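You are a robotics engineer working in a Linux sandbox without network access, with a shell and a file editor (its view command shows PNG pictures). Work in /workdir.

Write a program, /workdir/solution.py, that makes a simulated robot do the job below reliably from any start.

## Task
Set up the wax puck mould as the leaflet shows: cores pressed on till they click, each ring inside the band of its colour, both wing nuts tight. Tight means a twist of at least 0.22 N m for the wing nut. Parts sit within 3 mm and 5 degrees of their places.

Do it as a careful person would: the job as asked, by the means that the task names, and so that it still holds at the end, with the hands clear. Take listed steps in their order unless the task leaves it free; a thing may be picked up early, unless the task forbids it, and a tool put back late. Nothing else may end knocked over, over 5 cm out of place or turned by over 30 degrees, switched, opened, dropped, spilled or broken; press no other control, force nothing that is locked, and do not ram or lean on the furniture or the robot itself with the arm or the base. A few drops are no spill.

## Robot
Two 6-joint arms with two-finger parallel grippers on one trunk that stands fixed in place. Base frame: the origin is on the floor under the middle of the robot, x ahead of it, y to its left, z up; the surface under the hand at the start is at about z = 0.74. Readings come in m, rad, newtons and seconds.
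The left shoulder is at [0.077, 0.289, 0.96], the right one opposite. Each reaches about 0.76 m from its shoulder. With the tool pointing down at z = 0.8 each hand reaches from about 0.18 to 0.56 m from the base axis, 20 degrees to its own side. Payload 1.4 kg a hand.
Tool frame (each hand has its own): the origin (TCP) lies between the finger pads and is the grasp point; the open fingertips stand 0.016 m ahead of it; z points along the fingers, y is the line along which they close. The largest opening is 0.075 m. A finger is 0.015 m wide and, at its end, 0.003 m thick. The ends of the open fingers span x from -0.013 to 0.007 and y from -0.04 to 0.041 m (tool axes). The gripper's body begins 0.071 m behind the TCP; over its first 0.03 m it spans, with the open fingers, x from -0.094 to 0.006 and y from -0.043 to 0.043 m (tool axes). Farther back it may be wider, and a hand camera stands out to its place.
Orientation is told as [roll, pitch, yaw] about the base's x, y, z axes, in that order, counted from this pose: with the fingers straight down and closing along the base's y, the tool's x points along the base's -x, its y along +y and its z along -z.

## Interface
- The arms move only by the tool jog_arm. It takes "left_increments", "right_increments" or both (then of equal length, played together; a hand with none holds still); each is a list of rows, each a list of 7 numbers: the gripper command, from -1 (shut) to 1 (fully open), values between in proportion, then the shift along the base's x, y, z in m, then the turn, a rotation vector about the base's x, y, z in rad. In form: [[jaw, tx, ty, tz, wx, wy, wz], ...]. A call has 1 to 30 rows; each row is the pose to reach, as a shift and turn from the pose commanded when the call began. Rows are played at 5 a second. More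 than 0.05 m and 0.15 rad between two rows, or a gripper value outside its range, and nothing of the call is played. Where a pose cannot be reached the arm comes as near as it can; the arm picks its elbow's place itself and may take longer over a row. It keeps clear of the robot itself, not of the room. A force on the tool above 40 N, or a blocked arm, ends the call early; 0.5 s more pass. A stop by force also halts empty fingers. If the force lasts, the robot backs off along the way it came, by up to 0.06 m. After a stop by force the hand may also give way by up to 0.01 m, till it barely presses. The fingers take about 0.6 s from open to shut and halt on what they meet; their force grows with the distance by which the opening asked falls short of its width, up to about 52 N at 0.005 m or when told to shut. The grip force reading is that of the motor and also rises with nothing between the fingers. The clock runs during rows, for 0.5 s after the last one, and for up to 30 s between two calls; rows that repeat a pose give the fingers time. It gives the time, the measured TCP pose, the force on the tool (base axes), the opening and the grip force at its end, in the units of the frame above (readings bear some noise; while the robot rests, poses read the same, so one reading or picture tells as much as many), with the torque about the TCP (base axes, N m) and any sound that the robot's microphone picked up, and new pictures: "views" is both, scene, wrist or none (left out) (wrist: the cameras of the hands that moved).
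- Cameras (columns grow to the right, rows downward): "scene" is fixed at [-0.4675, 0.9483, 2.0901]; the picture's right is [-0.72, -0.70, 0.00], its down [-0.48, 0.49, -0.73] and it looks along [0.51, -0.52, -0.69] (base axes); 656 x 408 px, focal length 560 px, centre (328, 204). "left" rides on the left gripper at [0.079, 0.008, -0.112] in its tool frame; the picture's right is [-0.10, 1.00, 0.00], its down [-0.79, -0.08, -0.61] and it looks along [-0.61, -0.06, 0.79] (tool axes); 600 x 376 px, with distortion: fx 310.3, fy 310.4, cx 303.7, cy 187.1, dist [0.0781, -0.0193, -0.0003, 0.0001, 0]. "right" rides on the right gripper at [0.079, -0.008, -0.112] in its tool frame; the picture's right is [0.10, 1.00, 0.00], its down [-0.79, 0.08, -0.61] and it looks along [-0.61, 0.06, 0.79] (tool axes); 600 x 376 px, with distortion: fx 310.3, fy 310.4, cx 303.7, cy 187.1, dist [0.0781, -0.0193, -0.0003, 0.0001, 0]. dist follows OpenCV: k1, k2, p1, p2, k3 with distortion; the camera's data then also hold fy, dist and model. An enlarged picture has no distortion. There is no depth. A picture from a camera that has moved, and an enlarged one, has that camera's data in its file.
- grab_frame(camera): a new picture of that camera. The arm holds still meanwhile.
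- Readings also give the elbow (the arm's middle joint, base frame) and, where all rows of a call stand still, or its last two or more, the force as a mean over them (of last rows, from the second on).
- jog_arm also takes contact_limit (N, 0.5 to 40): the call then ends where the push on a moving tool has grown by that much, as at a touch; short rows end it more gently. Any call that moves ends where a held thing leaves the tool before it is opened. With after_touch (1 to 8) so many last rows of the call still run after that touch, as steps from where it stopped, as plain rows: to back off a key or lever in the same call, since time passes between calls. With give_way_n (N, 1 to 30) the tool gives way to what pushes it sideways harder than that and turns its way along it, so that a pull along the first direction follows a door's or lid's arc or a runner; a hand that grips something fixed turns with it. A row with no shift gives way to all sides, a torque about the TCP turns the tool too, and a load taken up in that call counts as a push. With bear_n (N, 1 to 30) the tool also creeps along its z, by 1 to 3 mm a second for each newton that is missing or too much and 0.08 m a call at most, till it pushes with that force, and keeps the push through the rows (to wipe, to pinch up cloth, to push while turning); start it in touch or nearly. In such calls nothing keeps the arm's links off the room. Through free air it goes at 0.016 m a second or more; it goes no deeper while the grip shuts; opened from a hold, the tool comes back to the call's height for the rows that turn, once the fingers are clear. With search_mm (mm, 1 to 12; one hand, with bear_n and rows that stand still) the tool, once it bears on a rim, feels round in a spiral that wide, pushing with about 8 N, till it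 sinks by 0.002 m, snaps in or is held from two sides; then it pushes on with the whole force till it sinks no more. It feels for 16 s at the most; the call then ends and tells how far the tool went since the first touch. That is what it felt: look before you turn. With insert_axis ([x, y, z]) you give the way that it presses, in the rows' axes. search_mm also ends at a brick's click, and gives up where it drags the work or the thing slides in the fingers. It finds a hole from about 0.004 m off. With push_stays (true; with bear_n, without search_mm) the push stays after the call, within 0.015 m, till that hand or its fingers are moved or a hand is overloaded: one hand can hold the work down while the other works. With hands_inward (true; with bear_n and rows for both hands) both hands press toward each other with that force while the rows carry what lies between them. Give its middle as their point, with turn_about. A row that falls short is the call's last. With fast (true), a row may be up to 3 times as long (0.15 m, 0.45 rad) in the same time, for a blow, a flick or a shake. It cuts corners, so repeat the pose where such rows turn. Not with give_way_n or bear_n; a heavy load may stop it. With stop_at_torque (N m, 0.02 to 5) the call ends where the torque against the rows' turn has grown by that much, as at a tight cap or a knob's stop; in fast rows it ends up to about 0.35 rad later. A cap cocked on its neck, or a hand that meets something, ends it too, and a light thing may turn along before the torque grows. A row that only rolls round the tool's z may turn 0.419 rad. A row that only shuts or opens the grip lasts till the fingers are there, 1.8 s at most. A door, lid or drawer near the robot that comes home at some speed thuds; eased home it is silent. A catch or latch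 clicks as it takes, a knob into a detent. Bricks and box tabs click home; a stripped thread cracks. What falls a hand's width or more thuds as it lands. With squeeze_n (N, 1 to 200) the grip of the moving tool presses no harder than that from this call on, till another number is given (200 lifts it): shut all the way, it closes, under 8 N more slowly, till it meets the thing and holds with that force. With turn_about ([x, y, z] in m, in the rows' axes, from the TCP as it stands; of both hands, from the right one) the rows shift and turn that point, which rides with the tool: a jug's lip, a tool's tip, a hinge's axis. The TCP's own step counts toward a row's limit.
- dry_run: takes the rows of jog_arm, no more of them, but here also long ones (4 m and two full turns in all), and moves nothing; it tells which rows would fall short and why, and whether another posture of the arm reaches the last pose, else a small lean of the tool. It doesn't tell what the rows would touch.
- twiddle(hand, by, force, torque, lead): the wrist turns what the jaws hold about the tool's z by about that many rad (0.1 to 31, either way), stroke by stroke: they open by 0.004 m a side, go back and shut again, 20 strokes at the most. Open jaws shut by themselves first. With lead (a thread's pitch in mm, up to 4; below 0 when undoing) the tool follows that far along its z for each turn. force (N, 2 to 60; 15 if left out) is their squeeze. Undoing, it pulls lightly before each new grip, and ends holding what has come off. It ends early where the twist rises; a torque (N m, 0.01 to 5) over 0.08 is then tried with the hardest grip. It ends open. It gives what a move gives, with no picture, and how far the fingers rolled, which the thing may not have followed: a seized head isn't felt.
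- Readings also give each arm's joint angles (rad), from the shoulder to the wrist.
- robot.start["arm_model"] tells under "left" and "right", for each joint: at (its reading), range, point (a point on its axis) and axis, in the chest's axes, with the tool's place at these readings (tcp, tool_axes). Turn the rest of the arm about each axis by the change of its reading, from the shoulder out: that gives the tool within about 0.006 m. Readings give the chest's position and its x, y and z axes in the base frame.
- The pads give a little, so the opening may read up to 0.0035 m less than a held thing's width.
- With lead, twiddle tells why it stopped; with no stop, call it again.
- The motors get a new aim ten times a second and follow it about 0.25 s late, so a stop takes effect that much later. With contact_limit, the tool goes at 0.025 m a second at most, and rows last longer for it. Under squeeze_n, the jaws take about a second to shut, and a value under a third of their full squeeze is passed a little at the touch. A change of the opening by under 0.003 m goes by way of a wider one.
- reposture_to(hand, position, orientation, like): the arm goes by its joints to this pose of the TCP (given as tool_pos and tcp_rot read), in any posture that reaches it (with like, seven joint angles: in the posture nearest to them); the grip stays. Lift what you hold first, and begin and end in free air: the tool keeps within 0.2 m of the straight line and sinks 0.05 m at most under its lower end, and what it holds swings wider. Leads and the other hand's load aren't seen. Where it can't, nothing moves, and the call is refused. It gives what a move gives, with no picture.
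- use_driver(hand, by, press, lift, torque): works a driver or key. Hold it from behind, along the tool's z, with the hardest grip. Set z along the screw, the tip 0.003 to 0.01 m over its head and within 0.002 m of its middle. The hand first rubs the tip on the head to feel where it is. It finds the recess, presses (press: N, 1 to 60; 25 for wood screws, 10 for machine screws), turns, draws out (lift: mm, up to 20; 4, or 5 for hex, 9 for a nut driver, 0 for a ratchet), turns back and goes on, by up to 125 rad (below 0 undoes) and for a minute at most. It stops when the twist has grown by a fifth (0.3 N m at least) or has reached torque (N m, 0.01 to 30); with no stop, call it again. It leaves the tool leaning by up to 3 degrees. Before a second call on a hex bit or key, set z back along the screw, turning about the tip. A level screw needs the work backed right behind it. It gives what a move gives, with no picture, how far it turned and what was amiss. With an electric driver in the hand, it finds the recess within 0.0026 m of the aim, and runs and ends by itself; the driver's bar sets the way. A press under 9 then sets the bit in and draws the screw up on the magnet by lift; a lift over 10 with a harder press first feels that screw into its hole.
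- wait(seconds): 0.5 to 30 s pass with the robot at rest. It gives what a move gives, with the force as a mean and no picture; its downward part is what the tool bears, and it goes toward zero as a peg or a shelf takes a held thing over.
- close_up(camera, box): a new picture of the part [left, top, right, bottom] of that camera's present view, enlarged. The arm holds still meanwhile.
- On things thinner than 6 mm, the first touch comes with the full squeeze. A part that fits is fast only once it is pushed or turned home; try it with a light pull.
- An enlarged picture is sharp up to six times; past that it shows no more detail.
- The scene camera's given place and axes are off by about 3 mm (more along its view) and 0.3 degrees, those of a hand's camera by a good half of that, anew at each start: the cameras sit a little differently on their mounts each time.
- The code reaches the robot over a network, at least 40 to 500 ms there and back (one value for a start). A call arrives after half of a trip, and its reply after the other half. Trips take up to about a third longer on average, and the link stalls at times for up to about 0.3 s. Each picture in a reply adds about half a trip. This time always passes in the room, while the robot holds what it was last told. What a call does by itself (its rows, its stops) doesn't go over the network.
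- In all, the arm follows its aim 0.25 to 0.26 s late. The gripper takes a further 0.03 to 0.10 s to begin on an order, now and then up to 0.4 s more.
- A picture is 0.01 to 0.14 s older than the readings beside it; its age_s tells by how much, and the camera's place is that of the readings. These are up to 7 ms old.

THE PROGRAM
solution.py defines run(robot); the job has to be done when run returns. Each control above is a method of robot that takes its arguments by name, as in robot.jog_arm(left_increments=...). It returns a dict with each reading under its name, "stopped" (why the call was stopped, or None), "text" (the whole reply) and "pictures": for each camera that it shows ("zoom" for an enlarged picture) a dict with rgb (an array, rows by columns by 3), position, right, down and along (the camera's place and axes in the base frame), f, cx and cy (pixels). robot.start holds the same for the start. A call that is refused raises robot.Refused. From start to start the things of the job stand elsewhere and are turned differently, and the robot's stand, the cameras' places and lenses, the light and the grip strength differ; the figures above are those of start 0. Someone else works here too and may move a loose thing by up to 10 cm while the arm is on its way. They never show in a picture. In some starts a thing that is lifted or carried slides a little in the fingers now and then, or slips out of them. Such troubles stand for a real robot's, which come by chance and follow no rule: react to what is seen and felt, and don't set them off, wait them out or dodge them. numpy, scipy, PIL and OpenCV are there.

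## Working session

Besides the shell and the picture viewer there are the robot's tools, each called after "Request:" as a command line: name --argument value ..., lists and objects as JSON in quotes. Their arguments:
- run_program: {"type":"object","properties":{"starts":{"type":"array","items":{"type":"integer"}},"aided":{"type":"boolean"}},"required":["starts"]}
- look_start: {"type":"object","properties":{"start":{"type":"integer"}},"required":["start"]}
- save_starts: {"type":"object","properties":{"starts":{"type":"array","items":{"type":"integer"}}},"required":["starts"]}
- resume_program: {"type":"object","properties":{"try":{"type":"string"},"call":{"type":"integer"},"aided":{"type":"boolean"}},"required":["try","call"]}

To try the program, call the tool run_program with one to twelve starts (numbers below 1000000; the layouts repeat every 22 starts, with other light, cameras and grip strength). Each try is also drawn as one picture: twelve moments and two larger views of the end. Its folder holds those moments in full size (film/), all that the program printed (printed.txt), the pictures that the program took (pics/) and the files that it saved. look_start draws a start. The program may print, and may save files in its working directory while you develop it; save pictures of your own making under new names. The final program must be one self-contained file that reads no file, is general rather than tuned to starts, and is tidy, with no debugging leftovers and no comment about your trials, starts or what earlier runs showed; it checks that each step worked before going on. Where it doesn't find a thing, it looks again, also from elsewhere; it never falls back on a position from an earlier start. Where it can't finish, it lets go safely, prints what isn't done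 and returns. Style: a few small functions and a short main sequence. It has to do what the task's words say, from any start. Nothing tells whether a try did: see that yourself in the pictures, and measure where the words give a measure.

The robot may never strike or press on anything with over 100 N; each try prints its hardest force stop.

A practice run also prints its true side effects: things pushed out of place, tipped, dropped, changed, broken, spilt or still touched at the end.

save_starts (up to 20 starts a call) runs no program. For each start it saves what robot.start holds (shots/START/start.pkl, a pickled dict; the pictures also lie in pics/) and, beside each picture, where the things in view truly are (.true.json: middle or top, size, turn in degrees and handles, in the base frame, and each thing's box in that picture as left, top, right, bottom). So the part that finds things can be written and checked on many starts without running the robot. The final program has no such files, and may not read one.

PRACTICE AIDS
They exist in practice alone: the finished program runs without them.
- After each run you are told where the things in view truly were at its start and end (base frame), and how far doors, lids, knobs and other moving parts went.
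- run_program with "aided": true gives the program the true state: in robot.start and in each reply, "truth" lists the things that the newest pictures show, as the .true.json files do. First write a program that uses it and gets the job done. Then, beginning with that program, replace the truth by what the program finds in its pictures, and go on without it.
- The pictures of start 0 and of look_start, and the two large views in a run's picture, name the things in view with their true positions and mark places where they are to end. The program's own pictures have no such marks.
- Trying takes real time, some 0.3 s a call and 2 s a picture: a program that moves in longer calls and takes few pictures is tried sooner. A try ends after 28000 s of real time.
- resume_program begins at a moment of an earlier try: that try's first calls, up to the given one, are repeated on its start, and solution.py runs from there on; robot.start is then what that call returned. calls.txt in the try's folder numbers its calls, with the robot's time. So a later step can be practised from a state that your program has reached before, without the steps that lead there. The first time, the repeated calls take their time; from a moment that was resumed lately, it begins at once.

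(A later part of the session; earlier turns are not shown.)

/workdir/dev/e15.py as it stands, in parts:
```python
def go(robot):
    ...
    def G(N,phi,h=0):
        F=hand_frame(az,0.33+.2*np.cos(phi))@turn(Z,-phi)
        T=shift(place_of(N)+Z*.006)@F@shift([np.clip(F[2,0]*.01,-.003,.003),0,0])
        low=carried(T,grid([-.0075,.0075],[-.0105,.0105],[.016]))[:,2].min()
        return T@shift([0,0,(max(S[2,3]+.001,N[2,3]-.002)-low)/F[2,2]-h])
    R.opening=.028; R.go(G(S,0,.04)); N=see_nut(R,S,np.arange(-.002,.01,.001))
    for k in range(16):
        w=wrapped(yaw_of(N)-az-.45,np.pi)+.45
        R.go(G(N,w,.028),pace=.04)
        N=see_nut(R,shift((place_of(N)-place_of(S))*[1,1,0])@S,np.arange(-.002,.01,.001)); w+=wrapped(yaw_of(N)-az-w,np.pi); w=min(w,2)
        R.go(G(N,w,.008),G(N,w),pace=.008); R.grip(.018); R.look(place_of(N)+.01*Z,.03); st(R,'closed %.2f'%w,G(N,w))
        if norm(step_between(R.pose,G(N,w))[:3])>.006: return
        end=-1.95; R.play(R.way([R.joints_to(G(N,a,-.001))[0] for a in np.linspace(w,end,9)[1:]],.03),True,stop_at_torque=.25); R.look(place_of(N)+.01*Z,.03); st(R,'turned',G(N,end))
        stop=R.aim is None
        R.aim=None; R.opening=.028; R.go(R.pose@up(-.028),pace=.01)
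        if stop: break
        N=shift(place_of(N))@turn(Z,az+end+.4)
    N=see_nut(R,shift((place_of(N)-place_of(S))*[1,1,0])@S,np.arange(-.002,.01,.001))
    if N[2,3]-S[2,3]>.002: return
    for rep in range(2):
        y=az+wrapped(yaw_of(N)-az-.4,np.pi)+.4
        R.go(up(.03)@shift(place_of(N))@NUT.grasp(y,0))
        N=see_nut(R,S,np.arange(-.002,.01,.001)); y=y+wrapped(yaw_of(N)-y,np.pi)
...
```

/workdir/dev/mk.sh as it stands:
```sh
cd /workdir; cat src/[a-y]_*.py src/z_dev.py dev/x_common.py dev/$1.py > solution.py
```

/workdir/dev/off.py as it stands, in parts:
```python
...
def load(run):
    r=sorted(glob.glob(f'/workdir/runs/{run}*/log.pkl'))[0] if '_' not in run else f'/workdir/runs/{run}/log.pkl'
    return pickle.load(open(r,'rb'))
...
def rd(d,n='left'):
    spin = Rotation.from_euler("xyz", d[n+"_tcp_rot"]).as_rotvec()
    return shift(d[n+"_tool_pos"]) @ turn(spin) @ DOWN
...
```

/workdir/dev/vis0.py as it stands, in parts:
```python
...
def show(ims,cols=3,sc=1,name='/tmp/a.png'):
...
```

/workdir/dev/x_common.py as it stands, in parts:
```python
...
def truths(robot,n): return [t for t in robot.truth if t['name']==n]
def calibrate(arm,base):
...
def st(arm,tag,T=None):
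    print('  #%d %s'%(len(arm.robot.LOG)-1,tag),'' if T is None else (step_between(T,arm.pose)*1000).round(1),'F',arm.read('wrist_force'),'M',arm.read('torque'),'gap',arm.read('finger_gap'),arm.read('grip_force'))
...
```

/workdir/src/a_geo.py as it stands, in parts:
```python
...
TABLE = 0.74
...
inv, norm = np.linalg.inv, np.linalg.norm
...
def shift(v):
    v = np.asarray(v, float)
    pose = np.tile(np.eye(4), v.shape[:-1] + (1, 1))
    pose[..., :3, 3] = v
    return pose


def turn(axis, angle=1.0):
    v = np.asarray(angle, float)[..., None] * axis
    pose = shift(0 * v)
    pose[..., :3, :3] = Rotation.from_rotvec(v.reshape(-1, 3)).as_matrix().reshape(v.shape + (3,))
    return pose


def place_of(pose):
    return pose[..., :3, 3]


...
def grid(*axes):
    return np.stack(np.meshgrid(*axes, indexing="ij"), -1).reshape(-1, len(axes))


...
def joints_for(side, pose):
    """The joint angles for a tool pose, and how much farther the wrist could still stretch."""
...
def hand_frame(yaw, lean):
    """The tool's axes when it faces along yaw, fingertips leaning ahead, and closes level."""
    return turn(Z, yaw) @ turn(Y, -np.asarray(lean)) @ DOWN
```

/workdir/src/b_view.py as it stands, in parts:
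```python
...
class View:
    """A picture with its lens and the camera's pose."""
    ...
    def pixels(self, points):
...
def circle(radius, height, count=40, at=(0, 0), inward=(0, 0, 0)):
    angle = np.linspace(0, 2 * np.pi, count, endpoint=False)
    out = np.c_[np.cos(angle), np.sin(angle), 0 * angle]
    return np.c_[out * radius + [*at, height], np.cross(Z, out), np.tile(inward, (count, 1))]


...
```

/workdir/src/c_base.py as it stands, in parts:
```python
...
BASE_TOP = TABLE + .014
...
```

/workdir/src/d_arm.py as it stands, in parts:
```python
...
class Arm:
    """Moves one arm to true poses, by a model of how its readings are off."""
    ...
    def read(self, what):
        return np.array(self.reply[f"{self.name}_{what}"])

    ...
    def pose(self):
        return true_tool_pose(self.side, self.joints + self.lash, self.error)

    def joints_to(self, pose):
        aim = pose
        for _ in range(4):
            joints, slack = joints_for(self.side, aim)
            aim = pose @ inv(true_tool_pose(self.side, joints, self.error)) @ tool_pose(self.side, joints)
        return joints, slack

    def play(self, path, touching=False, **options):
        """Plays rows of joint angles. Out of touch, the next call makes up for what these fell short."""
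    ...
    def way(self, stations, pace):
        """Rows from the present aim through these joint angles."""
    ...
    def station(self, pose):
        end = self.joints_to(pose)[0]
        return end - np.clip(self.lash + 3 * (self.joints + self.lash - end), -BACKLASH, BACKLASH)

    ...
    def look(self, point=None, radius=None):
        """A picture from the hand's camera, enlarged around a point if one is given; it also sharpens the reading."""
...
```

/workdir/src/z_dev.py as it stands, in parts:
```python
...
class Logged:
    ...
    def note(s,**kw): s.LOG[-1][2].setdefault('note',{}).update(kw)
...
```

Request:
resume_program --try "019_start21" --call 318 --aided true

```text
start 21: the program ran to its end; ended at 490 s after 57 calls; force stops 0; side effects: none; picture: runs/022_start21/film.png
truly, at the start (base frame, m): mould base middle [0.458, -0.043, 0.773], turned -90.0 degrees; stamp disc middle [0.334, 0.361, 0.762], turned -67.0 degrees; mould ring middle [0.622, 0.09, 0.755], turned 97.0 degrees; stamp disc middle [0.36, 0.3, 0.762], turned -67.0 degrees; mould ring middle [0.644, 0.243, 0.755], turned 49.0 degrees; stamp disc middle [0.386, 0.239, 0.762], turned -67.0 degrees; mould ring middle [0.545, 0.261, 0.755], turned 28.0 degrees; stamp disc middle [0.412, 0.179, 0.762], turned -67.0 degrees; mould ring middle [0.531, 0.162, 0.755], turned -17.0 degrees; clamp plate middle [0.632, -0.297, 0.756], turned -86.0 degrees; thick washer middle [0.278, -0.258, 0.742], turned -147.0 degrees; thick washer middle [0.66, -0.095, 0.742], turned -41.0 degrees; mould core middle [0.402, -0.479, 0.76], turned 59.0 degrees; mould core middle [0.581, 0.018, 0.76], turned -170.0 degrees; mould core middle [0.587, -0.118, 0.76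], turned -109.0 degrees; mould core middle [0.489, -0.481, 0.76], turned -177.0 degrees
truly, at the end (base frame, m): mould base middle [0.458, -0.043, 0.773], turned -90.0 degrees; mould ring middle [0.622, 0.09, 0.755], turned 97.0 degrees; stamp disc middle [0.36, 0.3, 0.762], turned -67.0 degrees; mould ring middle [0.644, 0.243, 0.755], turned 49.0 degrees; stamp disc middle [0.386, 0.239, 0.762], turned -67.0 degrees; mould ring middle [0.545, 0.261, 0.755], turned 28.0 degrees; stamp disc middle [0.425, 0.117, 0.744], turned -64.0 degrees; mould ring middle [0.531, 0.162, 0.755], turned -17.0 degrees; clamp plate middle [0.457, -0.045, 0.801], turned -90.0 degrees; thick washer middle [0.459, -0.141, 0.792], turned -138.0 degrees; thick washer middle [0.66, -0.095, 0.742], turned -41.0 degrees; mould core middle [0.402, -0.479, 0.76], turned 59.0 degrees; mould core middle [0.587, -0.118, 0.76], turned -109.0 degrees; mould core middle [0.489, -0.481, 0.76], turned -177.0 degrees; wing nut middle [0.298, -0.116, 0.75], turned 15.0 degrees; wing nut middle [0.458, -0.141, 0.809], turned -73.0 degrees
  #3 nut 0.73 [ 0.961  -1.2446  5.9314] yaw 178.27399901029605
  #5 nut 0.82 [-0.044  -0.2115  5.9892] yaw 178.32859990805247
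  #8 closed -0.41 [-1.1 -0.8  0.5  2.9  4.6 -2.8] F [-0.7  0.3 -0.1] M [-0.01  0.01  0.02] gap 0.0179 0.2
  #10 turned [  0.2  -1.3  -0.7 -10.7   0.4   9.7] F [ 0.6 -1.2  1.4] M [-0.06  0.03  0.03] gap 0.0184 2.4
  #13 nut 0.87 [-1.3968 -0.2145  5.3649] yaw 108.14274777623989
  #16 closed 1.51 [-0.8 -0.3  3.2 -1.6 -1.8  4.1] F [-1.1 -0.3 -0.6] M [ 0.   -0.01  0.01] gap 0.0182 0.9
  #19 turned [ 1.4  1.8  5.3 13.8 -9.4  8.3] F [-2.2 -0.5  3.4] M [-0.11 -0.08  0.07] gap 0.0185 2.3
  #22 nut 0.86 [0.4753 0.1398 4.7467] yaw 118.85208009312635
  #25 closed 1.69 [-0.7  0.4  1.7 -3.1 -1.2  2.5] F [0.4 0.2 1.2] M [0.   0.04 0.  ] gap 0.0186 0.1
  #28 turned [ 0.4  2.5  5.2 15.2 -1.1 20.1] F [-1.5 -0.9  5.3] M [-0.13 -0.07  0.06] gap 0.0186 2.2
  #31 nut 0.82 [-0.0593  0.3024  4.6548] yaw 118.58644908840864
  #34 closed 1.69 [-0.9  0.1  2.3  3.3 -1.2  2.9] F [ 0.2 -0.7  0.5] M [ 0.02  0.03 -0.03] gap 0.0182 0.4
  #37 turned [ 0.5  1.8  4.9 11.7 -5.1 18.9] F [ 0.2 -0.4  4.2] M [-0.07 -0.03 -0.01] gap 0.0182 3.4
  #40 nut 0.88 [-0.0488  0.2863  3.3452] yaw 119.0961958008208
  #43 closed 1.70 [-1.3  0.5  1.6  1.7  0.8  4. ] F [-0.8 -0.4  1.2] M [-0.01  0.03 -0.01] gap 0.0184 0.1
  #46 turned [ 0.9 -1.5  0.3 -4.7  6.1 14.5] F [-1.4 -0.3  2.7] M [-0.04 -0.02  0.06] gap 0.0184 1.9
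  #49 nut 0.9 [ 0.1073 -0.1484  3.3294] yaw 109.54933811288797
  #52 closed 1.53 [-1.6  1.1  3.1  1.2  2.1  7.2] F [-0.7 -0.6  0.1] M [-0.01  0.02  0.01] gap 0.0181 0.0
  #54 stopped: stopped in row 2 (right hand): the held thing left the tool; the commanded pose is now the measured one
  #55 turned [  0.3  -2.9  -0.1  -1.1 -13.5  11. ] F [ 0.7 -0.5 -0.3] M [ 0.01  0.01 -0.03] gap 0.0181 1.8
  #57 nut 0.78 [ 0.7685 -2.732   2.9496] yaw 106.00883689605429
```

```bash
cd /workdir; grep -v "see \|inhand" runs/022_start21/printed.txt | cut -c1-130 | head -12
```

```text
  #3 nut 0.73 [ 0.961  -1.2446  5.9314] yaw 178.27399901029605
  #5 nut 0.82 [-0.044  -0.2115  5.9892] yaw 178.32859990805247
  #8 closed -0.41 [-1.1 -0.8  0.5  2.9  4.6 -2.8] F [-0.7  0.3 -0.1] M [-0.01  0.01  0.02] gap 0.0179 0.2
  #10 turned [  0.2  -1.3  -0.7 -10.7   0.4   9.7] F [ 0.6 -1.2  1.4] M [-0.06  0.03  0.03] gap 0.0184 2.4
  #13 nut 0.87 [-1.3968 -0.2145  5.3649] yaw 108.14274777623989
  #16 closed 1.51 [-0.8 -0.3  3.2 -1.6 -1.8  4.1] F [-1.1 -0.3 -0.6] M [ 0.   -0.01  0.01] gap 0.0182 0.9
  #19 turned [ 1.4  1.8  5.3 13.8 -9.4  8.3] F [-2.2 -0.5  3.4] M [-0.11 -0.08  0.07] gap 0.0185 2.3
  #22 nut 0.86 [0.4753 0.1398 4.7467] yaw 118.85208009312635
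  #25 closed 1.69 [-0.7  0.4  1.7 -3.1 -1.2  2.5] F [0.4 0.2 1.2] M [0.   0.04 0.  ] gap 0.0186 0.1
  #28 turned [ 0.4  2.5  5.2 15.2 -1.1 20.1] F [-1.5 -0.9  5.3] M [-0.13 -0.07  0.06] gap 0.0186 2.2
  #31 nut 0.82 [-0.0593  0.3024  4.6548] yaw 118.58644908840864
  #34 closed 1.69 [-0.9  0.1  2.3  3.3 -1.2  2.9] F [ 0.2 -0.7  0.5] M [ 0.02  0.03 -0.03] gap 0.0182 0.4
```

```bash
cd /workdir && python3 - <<'E'
s=open('dev/e15.py').read()
s=s.replace("        R.go(G(N,w,.028),pace=.04)\n","        rows=R.way([R.station(G(N,w,.028))],.04); R.play(np.vstack([rows[::-1][::3][::-1],rows[-1:]]),fast=True)\n")
a=s.index("        end=-1.95;"); b=s.index("        R.aim=None;")
s=s[:a]+'''        end=-1.95; a0=w
        while True:
            R.play(R.way([R.joints_to(G(N,a,-.002))[0] for a in np.linspace(a0,end,9)[1:]],.03),True,stop_at_torque=.3); st(R,'turned',G(N,end))
            why=R.reply['stopped'] or ''
            if 'left the tool' not in why: break
            a0=R.joints[5]
        stop=bool(why)
        if stop: R.look(place_of(N)+.01*Z,.03); R.reply=robot.wait(seconds=1); st(R,'rest')
'''+s[b:]
open('dev/e15.py','w').write(s)
E
sh dev/mk.sh e15
```

```text
(no output)
```

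Request:
resume_program --try "019_start21" --call 318 --aided true

```text
start 21: the program ran to its end; ended at 656 s after 166 calls; force stops 0; side effects: none; picture: runs/023_start21/film.png
truly, at the start (base frame, m): mould base middle [0.458, -0.043, 0.773], turned -90.0 degrees; stamp disc middle [0.334, 0.361, 0.762], turned -67.0 degrees; mould ring middle [0.622, 0.09, 0.755], turned 97.0 degrees; stamp disc middle [0.36, 0.3, 0.762], turned -67.0 degrees; mould ring middle [0.644, 0.243, 0.755], turned 49.0 degrees; stamp disc middle [0.386, 0.239, 0.762], turned -67.0 degrees; mould ring middle [0.545, 0.261, 0.755], turned 28.0 degrees; stamp disc middle [0.412, 0.179, 0.762], turned -67.0 degrees; mould ring middle [0.531, 0.162, 0.755], turned -17.0 degrees; clamp plate middle [0.632, -0.297, 0.756], turned -86.0 degrees; thick washer middle [0.278, -0.258, 0.742], turned -147.0 degrees; thick washer middle [0.66, -0.095, 0.742], turned -41.0 degrees; mould core middle [0.402, -0.479, 0.76], turned 59.0 degrees; mould core middle [0.581, 0.018, 0.76], turned -170.0 degrees; mould core middle [0.587, -0.118, 0.76], turned -109.0 degrees; mould core middle [0.489, -0.481, 0.76], turned -177.0 degrees
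truly, at the end (base frame, m): mould base middle [0.458, -0.043, 0.773], turned -90.0 degrees; mould ring middle [0.622, 0.09, 0.755], turned 97.0 degrees; mould ring middle [0.644, 0.243, 0.755], turned 49.0 degrees; mould ring middle [0.545, 0.261, 0.755], turned 28.0 degrees; stamp disc middle [0.425, 0.117, 0.744], turned -64.0 degrees; mould ring middle [0.531, 0.162, 0.755], turned -17.0 degrees; clamp plate middle [0.457, -0.045, 0.801], turned -90.0 degrees; thick washer middle [0.459, -0.141, 0.792], turned 144.0 degrees; thick washer middle [0.66, -0.095, 0.742], turned -41.0 degrees; mould core middle [0.402, -0.479, 0.76], turned 59.0 degrees; mould core middle [0.581, 0.018, 0.76], turned -170.0 degrees; mould core middle [0.587, -0.118, 0.76], turned -109.0 degrees; mould core middle [0.489, -0.481, 0.76], turned -177.0 degrees; wing nut middle [0.298, -0.116, 0.75], turned 15.0 degrees; wing nut middle [0.458, -0.141, 0.805], turned -179.0 degrees; enamel mug middle [0.848, 0.48, 0.78], turned -104.0 degrees
183 1.3
  #86 nut 0.85 [-0.4198  0.6657 -0.3901] yaw 123.4056951599566
  #89 closed 1.77 [ 0.  -0.3  3.1  6.  -7.5 -0.4] F [-0.4 -0.1  0.5] M [ 0.02 -0.01 -0.01] gap 0.0182 0.1
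  #91 turned [-0.4  1.1  3.8  3.1 -2.1 16.2] F [-1.9 -1.4  3.9] M [-0.08 -0.08  0.01] gap 0.0179 1.4
  #94 nut 0.85 [ 0.2228 -0.0037 -1.111 ] yaw 130.50000343815043
  #97 closed 1.90 [-0.7 -0.8  2.4 -2.7  1.8 -2.9] F [0.1 0.2 0.7] M [0.   0.05 0.01] gap 0.0182 0.0
  #99 turned [-0.7  0.3  3.7  4.1 -9.8 10.7] F [-2.6 -1.3  5.8] M [-0.09 -0.06  0.03] gap 0.0182 1.9
  #102 nut 0.85 [-0.0968  0.0167 -1.9783] yaw 134.3984403095331
  #105 closed 1.97 [-0.4 -0.6  2.   2.1  0.4  3.7] F [-0.5  0.1  0.3] M [ 0.01  0.02 -0.01] gap 0.0183 0.1
  #106 stopped: stopped in row 23 (right hand): the torque grew by the amount asked; the commanded pose is now the measured one
  #106 turned [  -1.7   -2.7   -1.1 -367.8 -353.7 1222.1] F [-0.3  0.2  0.1] M [0.03 0.   0.01] gap 0.0178 0.2
  #108 rest  F [-0.7  0.2  0.1] M [-0.03 -0.02  0.  ] gap 0.0178 0.8
  #110 nut 0.39 [ 0.876  -2.0078  0.0885] yaw 33.43982476015418
  #112 nut 0.81 [ 2.2773 -0.715  -1.9158] yaw 26.15876069196961
  #118 closed [ 0.7  1.2  1.3  7.5 -6.9 -2.7] F [ 0.5 -0.1 -0.5] M [-0.05 -0.06  0.01] gap 0.0146 54.8
tight 0.04 32.0 0.13 0.0146
tight 0.08 48.0 0.27 0.0146
tight 0.12 53.0 0.41 0.0146
tight 0.16 51.0 0.27 0.0146
tight 0.20 56.0 0.37 0.0146
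tight 0.24 59.0 0.29 0.0146
tight 0.28 61.0 0.39 0.0144
tight 0.32 57.0 0.44 0.0145
tight 0.36 61.0 0.34 0.0145
tight 0.40 54.0 0.34 0.0146
tight 0.44 52.0 0.33 0.0146
tight 0.48 48.0 0.29 0.0146
tight 0.52 53.0 0.43 0.0148
tight 0.56 64.0 0.37 0.0148
tight 0.60 69.0 0.55 0.0148
tight 0.64 75.0 0.47 0.0148
tight 0.68 79.0 0.56 0.0148
  #139 nut 0.91 [ 2.7076 -1.9803 -1.9717] yaw 11.494569712602248
  #141 nut 0.91 [ 2.6117 -1.327  -2.434 ] yaw 12.008824070017178
  #145 closed [ 0.4  0.4 -0.6 -0.6  2.7  2.9] F [0.2 0.3 0.3] M [-0.07 -0.02  0.01] gap 0.0145 55.0
tight 0.04 32.0 0.21 0.0145
tight 0.08 51.0 0.29 0.0145
tight 0.12 52.0 0.32 0.0145
tight 0.16 57.0 0.35 0.0145
tight 0.20 55.0 0.46 0.0144
tight 0.24 58.0 0.44 0.0145
tight 0.28 53.0 0.28 0.0146
tight 0.32 48.0 0.29 0.0146
tight 0.36 48.0 0.39 0.0146
tight 0.40 49.0 0.39 0.0147
tight 0.44 56.0 0.41 0.0147
tight 0.48 75.0 0.55 0.0147
tight 0.52 86.0 0.66 0.0147
tight 0.56 91.0 0.7 0.0147
tight 0.60 90.0 0.68 0.0148
tight 0.64 92.0 0.83 0.0148
tight 0.68 105.0 0.76 0.0148
  #166 nut 0.84 [ 2.0777 -2.5293 -0.2581] yaw 0.6462776230471129
```

```bash
cd /workdir; grep "nut 0\|stopp" runs/023_start21/printed.txt | cut -c1-150 | head -22
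```

```text
  #3 nut 0.74 [ 1.0136 -0.6273  5.9342] yaw 178.51875285009564
  #5 nut 0.87 [-0.328  -0.9119  6.4208] yaw 178.4132609520339
  #12 nut 0.88 [-1.0033 -0.4417  5.6353] yaw 106.95149673025942
  #17 stopped: stopped in row 2 (right hand): the held thing left the tool; the commanded pose is now the measured one
  #21 nut 0.88 [-0.5605  1.0746  4.7137] yaw 105.4276333489797
  #29 nut 0.88 [ 0.5811 -0.3348  4.1945] yaw 112.97180054305333
  #37 nut 0.88 [0.0148 0.3863 3.6781] yaw 104.9532823377769
  #45 nut 0.88 [ 0.1368 -0.1203  3.0503] yaw 107.56302345660345
  #53 nut 0.87 [-0.0989  0.1738  2.392 ] yaw 107.53667666918867
  #58 stopped: stopped in row 2 (right hand): the held thing left the tool; the commanded pose is now the measured one
  #62 nut 0.92 [-0.0242  0.2927  1.4429] yaw 107.28200124082247
  #70 nut 0.89 [ 0.078  -0.1234  0.8417] yaw 122.33563017180981
  #78 nut 0.89 [ 0.2836 -0.6147  0.4865] yaw 106.79840320549509
  #86 nut 0.85 [-0.4198  0.6657 -0.3901] yaw 123.4056951599566
  #94 nut 0.85 [ 0.2228 -0.0037 -1.111 ] yaw 130.50000343815043
  #102 nut 0.85 [-0.0968  0.0167 -1.9783] yaw 134.3984403095331
  #106 stopped: stopped in row 23 (right hand): the torque grew by the amount asked; the commanded pose is now the measured one
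  #110 nut 0.39 [ 0.876  -2.0078  0.0885] yaw 33.43982476015418
  #112 nut 0.81 [ 2.2773 -0.715  -1.9158] yaw 26.15876069196961
  #139 nut 0.91 [ 2.7076 -1.9803 -1.9717] yaw 11.494569712602248
  #141 nut 0.91 [ 2.6117 -1.327  -2.434 ] yaw 12.008824070017178
  #166 nut 0.84 [ 2.0777 -2.5293 -0.2581] yaw 0.6462776230471129
```

```bash
cd /workdir/dev; cat > t.py <<'E'
from off import *
s=pickle.load(open('/workdir/shots/0/start.pkl','rb'))
print([ (j['at'],j['range']) for j in s['arm_model']['left']['joints']] if 'joints' in s['arm_model']['left'] else s['arm_model']['left'])
g=grid(np.arange(.9,0,-.004),np.arange(.8,-.8,-.004),[TABLE]); cov=np.zeros((len(g),3))
for name,side in(('left',1),('right',-1)):
    v=View(s['pictures'][name]); mount=inv(rd(s,name))@v.pose
    for k,(x,z,lean) in enumerate([(.21,1.0,0),(.33,1.0,0.03),(.42,1.01,.12),(.5,1.02,.25)]):
        T=shift([x,.3*side,z])@hand_frame(0,lean); print(joints_for(side,T))
        v.pose=T@mount; p=v.pixels(g); ok=(p[:,0]>0)&(p[:,0]<600)&(p[:,1]>0)&(p[:,1]<140)
        cov[ok,k%3]+=120
im=cov.reshape(225,400,3).copy()
import json
for f in glob.glob('/workdir/shots/*/pics/*scene.true.json'):
    d=json.load(open(f)); d=d if isinstance(d,list) else d.get('things',d)
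    for t in d:
        if t['name'] in('stamp disc','mould core','mould ring','thick washer','wing nut'):
            c=t['centre']; cv2.circle(im,(int((.8-c[1])/.004),int((.9-c[0])/.004)),1,(255,255,255),-1)
show([cv2.resize(im,None,fx=1.6,fy=1.6),s['pictures']['left']['rgb']],2)
E
python3 t.py
```

```text
{'at': [0.58992, 0.35709, 0.0, 1.4673, 1.32697, 1.5701, 0.5873], 'range': [[-2.58309, 3.01942], [-1.53589, 2.05949], [0.0, 0.0], [0.03491, 3.05433], [-1.53589, 1.53589], [0.03491, 3.10669], [-2.05949, 2.05949]], 'point': [[0.06, 0.3, -0.0409], [0.0766, 0.2889, 0.0], [0.0766, 0.2889, 0.0], [0.1533, 0.2375, 0.2473], [0.3629, 0.0972, 0.2439], [0.3951, 0.0756, 0.1695], [0.362, 0.0978, 0.1346]], 'axis': [[0.0, 0.0, -1.0], [0.5564, 0.8309, 0.0], [0.0, 0.0, 0.0], [0.5564, 0.8309, 0.0], [0.5564, 0.8309, 0.0], [0.8309, -0.5563, -0.0099], [0.0087, -0.0049, 1.0]], 'slides': [False, False, False, False, False, False, False], 'tcp': [0.3168, 0.0985, 0.004], 'tool_axes': [[-1.0, 0.0027, 0.0087], [0.0027, 1.0, 0.0049], [-0.0087, 0.0049, -1.0]]}
(array([ 0.  , -0.29,  0.43, -0.13, -0.  ,  0.  ]), np.float64(0.18632468810953767))
(array([ 0.  ,  0.13,  0.03, -0.19, -0.  ,  0.  ]), np.float64(0.11438530805029823))
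(array([ 0.  ,  0.42, -0.39, -0.15, -0.  ,  0.  ]), np.float64(0.05547169787129025))
(array([ 0.  ,  0.72, -0.91, -0.06, -0.  ,  0.  ]), np.float64(0.01146480663082139))
(array([ 0.  , -0.29,  0.43, -0.13, -0.  ,  0.  ]), np.float64(0.18632468810953767))
(array([ 0.  ,  0.13,  0.03, -0.19, -0.  ,  0.  ]), np.float64(0.11438530805029823))
(array([ 0.  ,  0.42, -0.39, -0.15, -0.  ,  0.  ]), np.float64(0.05547169787129025))
(array([ 0.  ,  0.72, -0.91, -0.06, -0.  ,  0.  ]), np.float64(0.01146480663082139))
```

View /tmp/a.png

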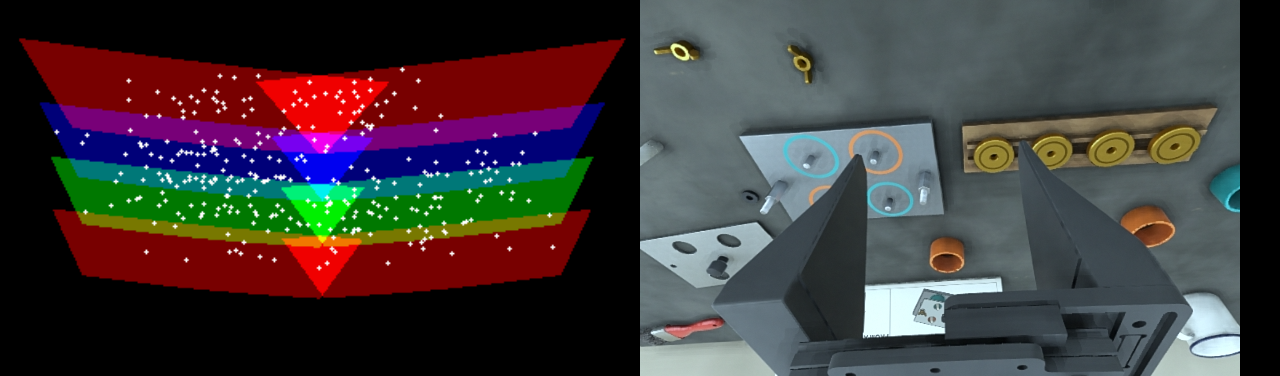

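```bash
cd /workdir/dev; cat > t.py <<'E'
from off import *
show([pickle.load(open(f'/workdir/shots/{k}/start.pkl','rb'))['pictures']['right']['rgb'][:280] for k in range(22)],4,.75)
E
python3 t.py
```

```text
(no output)
```

View /tmp/a.png

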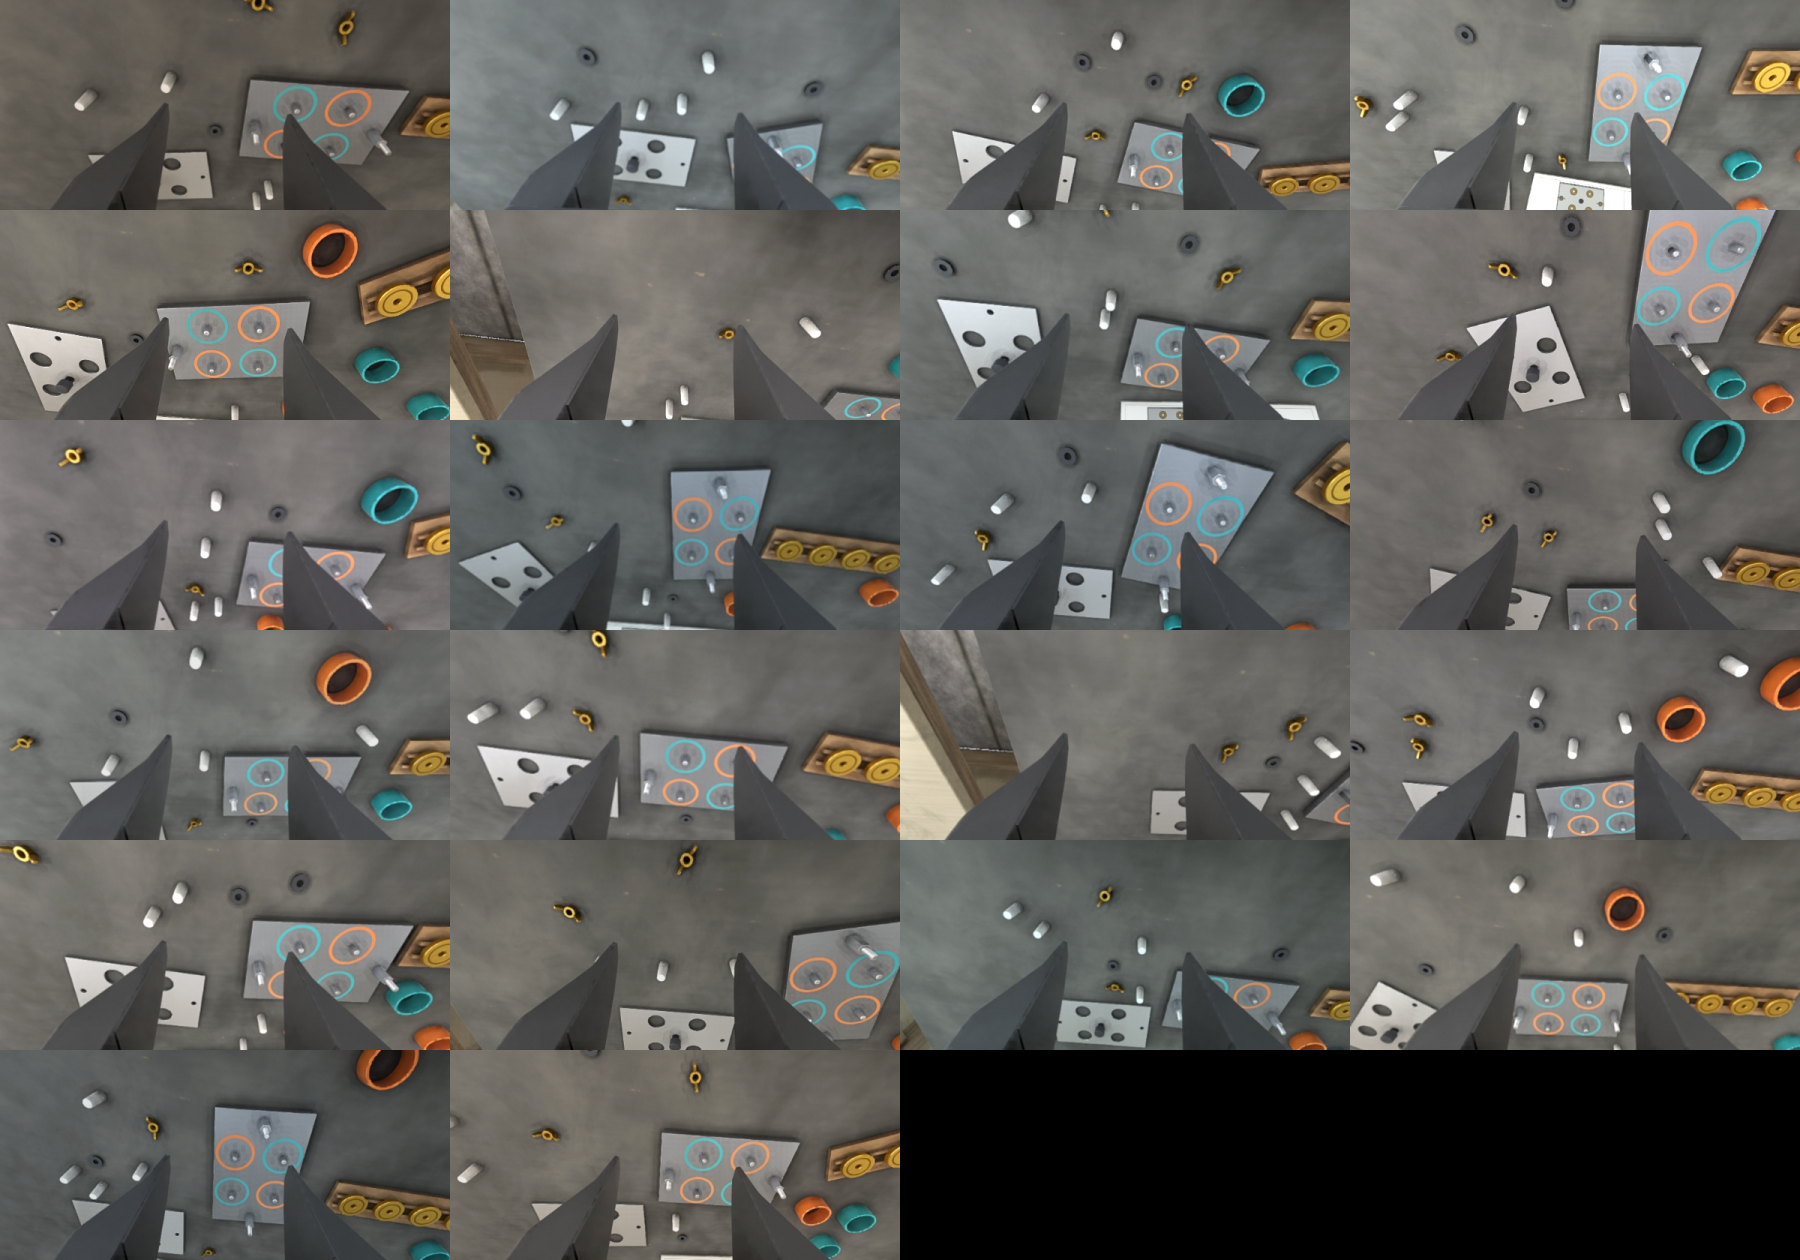

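```bash
cd /workdir && cat > dev/e16.py <<'E'
def go(robot):
    L,R=Arm(robot,'left'),Arm(robot,'right')
    t=truths(robot,'mould base')[0]; base=shift([*t['centre'][:2],BASE_TOP])@turn(Z,np.radians(t['yaw']))
    for a in L,R: a.go(shift([.21,.36*a.side,1])@hand_frame(0,0),pace=.045)
    for a in L,R:
        calibrate(a,base)
        for x,z,lean in[(.49,1.01,.25),(.42,1.01,.12),(.33,1.0,0.03),(.21,1.0,0)]:
            a.go(shift([x,.3*a.side,z])@hand_frame(0,lean),pace=.045); a.look(); robot.note(survey='whole')
            for box in([0,0,310,194],[290,0,600,194]):
                robot.close_up(camera=a.name,box=box); robot.note(survey='part',pose=a.pose@a.mount,arm=a.name)
        print('truth')
    pickle.dump((L.error,R.error,L.mount,R.mount,base),open('cal.pkl','wb'))
E
sh dev/mk.sh e16
```

```text
(no output)
```

Request:
run_program --starts '[1,11]' --aided true

```text
start 1: the program ran to its end; ended at 55 s after 60 calls; force stops 0; side effects: none; picture: runs/024_start1/film.png
truly, at the start (base frame, m): mould base middle [0.571, 0.115, 0.773], turned -159.0 degrees; stamp disc middle [0.513, 0.487, 0.762], turned -90.0 degrees; mould ring middle [0.563, 0.584, 0.755], turned 139.0 degrees; stamp disc middle [0.513, 0.421, 0.762], turned -90.0 degrees; mould ring middle [0.249, 0.335, 0.755], turned 50.0 degrees; stamp disc middle [0.513, 0.355, 0.762], turned -90.0 degrees; mould ring middle [0.646, 0.305, 0.755], turned -120.0 degrees; stamp disc middle [0.513, 0.289, 0.762], turned -90.0 degrees; mould ring middle [0.276, 0.211, 0.755], turned -5.0 degrees; clamp plate middle [0.576, -0.163, 0.756], turned -91.0 degrees; thick washer middle [0.378, -0.228, 0.742], turned -174.0 degrees; thick washer middle [0.386, 0.108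, 0.742], turned 94.0 degrees; mould core middle [0.445, -0.146, 0.76], turned -158.0 degrees; mould core middle [0.426, -0.085, 0.76], turned 92.0 degrees; mould core middle [0.356, -0.057, 0.76], turned 37.0 degrees; mould core middle [0.464, -0.277, 0.76], turned -175.0 degrees
truly, at the end (base frame, m): mould base middle [0.571, 0.115, 0.773], turned -159.0 degrees; stamp disc middle [0.513, 0.487, 0.762], turned -90.0 degrees; mould ring middle [0.563, 0.584, 0.755], turned 139.0 degrees; stamp disc middle [0.513, 0.421, 0.762], turned -90.0 degrees; mould ring middle [0.249, 0.335, 0.755], turned 50.0 degrees; stamp disc middle [0.513, 0.355, 0.762], turned -90.0 degrees; mould ring middle [0.646, 0.305, 0.755], turned -120.0 degrees; stamp disc middle [0.513, 0.289, 0.762], turned -90.0 degrees; mould ring middle [0.276, 0.211, 0.755], turned -5.0 degrees; clamp plate middle [0.576, -0.163, 0.756], turned -91.0 degrees; thick washer middle [0.378, -0.228, 0.742], turned -174.0 degrees; thick washer middle [0.386, 0.108, 0.742], turned 94.0 degrees; mould core middle [0.445, -0.146, 0.76], turned -158.0 degrees; mould core middle [0.426, -0.085, 0.76], turned 92.0 degrees; mould core middle [0.356, -0.057, 0.76], turned 37.0 degrees; mould core middle [0.464, -0.277, 0.76], turned -175.0 degrees
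fingers 0.7833333333333333 [-0.0294  0.4396 -2.0212  1.9174  0.1877 -0.2663]
cal 0.8 [ -4.8991   1.2794  -0.1074 -30.5532  48.8658  84.9752] 3.7
cal 1.0 [ 1.4885 -0.2443 -0.1238 -2.4363  2.752  -2.526 ] 5.1
cal 0.92 [-0.668   0.3253 -0.858   1.392   0.12    0.4217] 6.5
cal 0.86 [-0.9487 -0.1195  0.2599 -5.6236 -0.7281 -1.9324] 8.3
cal 0.76 [-0.2072 -0.1028 -0.0055  1.3067  0.3942 -0.1339] 8.6
cal 0.99 [ 0.0289  0.7379  0.217   0.2513 -1.6053  0.8183] 9.6
[ -7.0294  -4.6153   1.1935   4.614    4.0568  -0.0296  -6.6574  -6.9715   0.2095 -26.4424  24.8274 -85.7766   2.7362  12.7266  25.569 ]
truth
fingers 0.7666666666666667 [-0.8836  0.3116  3.5753 -0.8495 -0.029  -0.2695]
cal 0.82 [ 1.7838 -5.8267 -4.7545 20.9748 52.8672 -2.1137] 2.2
cal 0.87 [-2.5781  1.2708 -0.8351 -0.3884 -2.1456  1.5596] 7.0
cal 0.91 [-2.4037  0.2495 -1.5016  1.397   6.1549  3.3242] 14.1
cal 0.84 [ 1.2811  1.6264  2.4459  4.4517 -2.9489  2.1778] 24.3
cal 0.58 [-2.3024 -0.1309 -1.7592 -1.1884  5.5929  2.7876] 34.5
cal 0.84 [-0.7388 -0.2309 -0.9816 -1.4986 -0.4391  3.6479] 38.2
[ -5.0511  -3.531    9.8763 -26.3959  19.5462   0.1296  29.1365  -7.0819 -10.8733 -47.9815 -57.0252  -3.8384 -10.8131  63.9584  84.4919]
truth

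start 11: the program ran to its end; ended at 50 s after 60 calls; force stops 0; side effects: none; picture: runs/024_start11/film.png
truly, at the start (base frame, m): mould base middle [0.653, -0.055, 0.773], turned 97.0 degrees; stamp disc middle [0.52, 0.322, 0.762], turned -94.0 degrees; mould ring middle [0.384, 0.223, 0.755], turned -82.0 degrees; stamp disc middle [0.515, 0.257, 0.762], turned -94.0 degrees; mould ring middle [0.327, -0.026, 0.755], turned -67.0 degrees; stamp disc middle [0.51, 0.191, 0.762], turned -94.0 degrees; mould ring middle [0.708, 0.216, 0.755], turned -20.0 degrees; stamp disc middle [0.505, 0.125, 0.762], turned -94.0 degrees; mould ring middle [0.385, 0.403, 0.755], turned 80.0 degrees; clamp plate middle [0.672, -0.334, 0.756], turned -103.0 degrees; thick washer middle [0.409, -0.245, 0.742], turned 142.0 degrees; thick washer middle [0.521, -0.015, 0.742], turned -23.0 degrees; mould core middle [0.322, -0.311, 0.76], turned 97.0 degrees; mould core middle [0.504, 0.06, 0.76], turned 4.0 degrees; mould core middle [0.441, -0.044, 0.76], turned -148.0 degrees; mould core middle [0.4, -0.062, 0.76], turned 121.0 degrees
truly, at the end (base frame, m): mould base middle [0.653, -0.055, 0.773], turned 97.0 degrees; stamp disc middle [0.52, 0.322, 0.762], turned -94.0 degrees; mould ring middle [0.384, 0.223, 0.755], turned -82.0 degrees; stamp disc middle [0.515, 0.257, 0.762], turned -94.0 degrees; mould ring middle [0.327, -0.026, 0.755], turned -67.0 degrees; stamp disc middle [0.51, 0.191, 0.762], turned -94.0 degrees; mould ring middle [0.708, 0.216, 0.755], turned -20.0 degrees; stamp disc middle [0.505, 0.125, 0.762], turned -94.0 degrees; mould ring middle [0.385, 0.403, 0.755], turned 80.0 degrees; clamp plate middle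 [0.672, -0.334, 0.756], turned -103.0 degrees; thick washer middle [0.409, -0.245, 0.742], turned 142.0 degrees; thick washer middle [0.521, -0.015, 0.742], turned -23.0 degrees; mould core middle [0.322, -0.311, 0.76], turned 97.0 degrees; mould core middle [0.504, 0.06, 0.76], turned 4.0 degrees; mould core middle [0.441, -0.044, 0.76], turned -148.0 degrees; mould core middle [0.4, -0.062, 0.76], turned 121.0 degrees
fingers 0.8 [ 1.0481  3.2045 -2.1511  1.5446 -0.2229  0.1219]
cal 0.94 [ -2.8094   1.1519   0.4182 -33.9111  36.5499  23.4189] 1.1
cal 0.86 [-1.1571 -3.3542 -0.1876 -3.1475 -2.3693 -5.3461] 12.4
cal 0.95 [ 0.8905  2.6282 -0.0644  1.4935 -2.8773  1.0196] 18.7
cal 0.83 [ 0.8081  0.9831  1.5264 -0.5509  1.7015  5.5824] 27.1
cal 0.8 [-0.3952  0.1315 -0.1301 -0.1159  1.03    1.2267] 27.7
cal 0.81 [ 0.2307  0.5597  0.0843 -4.1253 -2.3215  3.3578] 33.9
[ -3.406    2.2064  13.0555  18.2227  15.3776  -0.0694 -15.6445  13.5698 -13.0462 -34.8061  29.2882 -25.7666 -15.2024  51.4561 -50.329 ]
truth
fingers 0.8083333333333333 [ 1.6004  1.0779 -3.1754 -0.3389  1.2612 -0.1197]
cal 0.79 [ 0.7731  0.1571  1.9466 21.1884  4.157  -6.3121] 0.2
cal 1.0 [-0.6748  0.8692  0.3128 -0.2832  0.1379  1.6943] 1.5
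cal 0.98 [ 0.1251  0.5959 -1.027   0.9765  3.2351  1.6452] 3.9
cal 0.79 [ 0.2769  1.1211 -0.0438  0.952   0.7945  1.4108] 5.8
cal 0.77 [-0.1537  0.6729  0.025   0.6276  1.4552  2.9016] 7.8
cal 0.94 [-0.0742  1.5508  0.601  -0.7848 -0.6847  4.0819] 15.1
[ -2.7817   0.2093   6.8689 -14.2786   9.104    0.0203   4.5666   7.7594  -0.2812 -11.6651 -11.6211   5.6045  -3.2533 -11.8026 -23.5707]
truth
```

```bash
cd /workdir && cat >> src/z_dev.py <<'E'
import builtins
_dbg=open('debug.txt','w',buffering=1)
def say(*a,**k): builtins.print(*a,**k); print(*a,**k)
def print(*a,**k): builtins.print(*a,**k,file=_dbg)
E
sh dev/mk.sh e16
```

```text
(no output)
```

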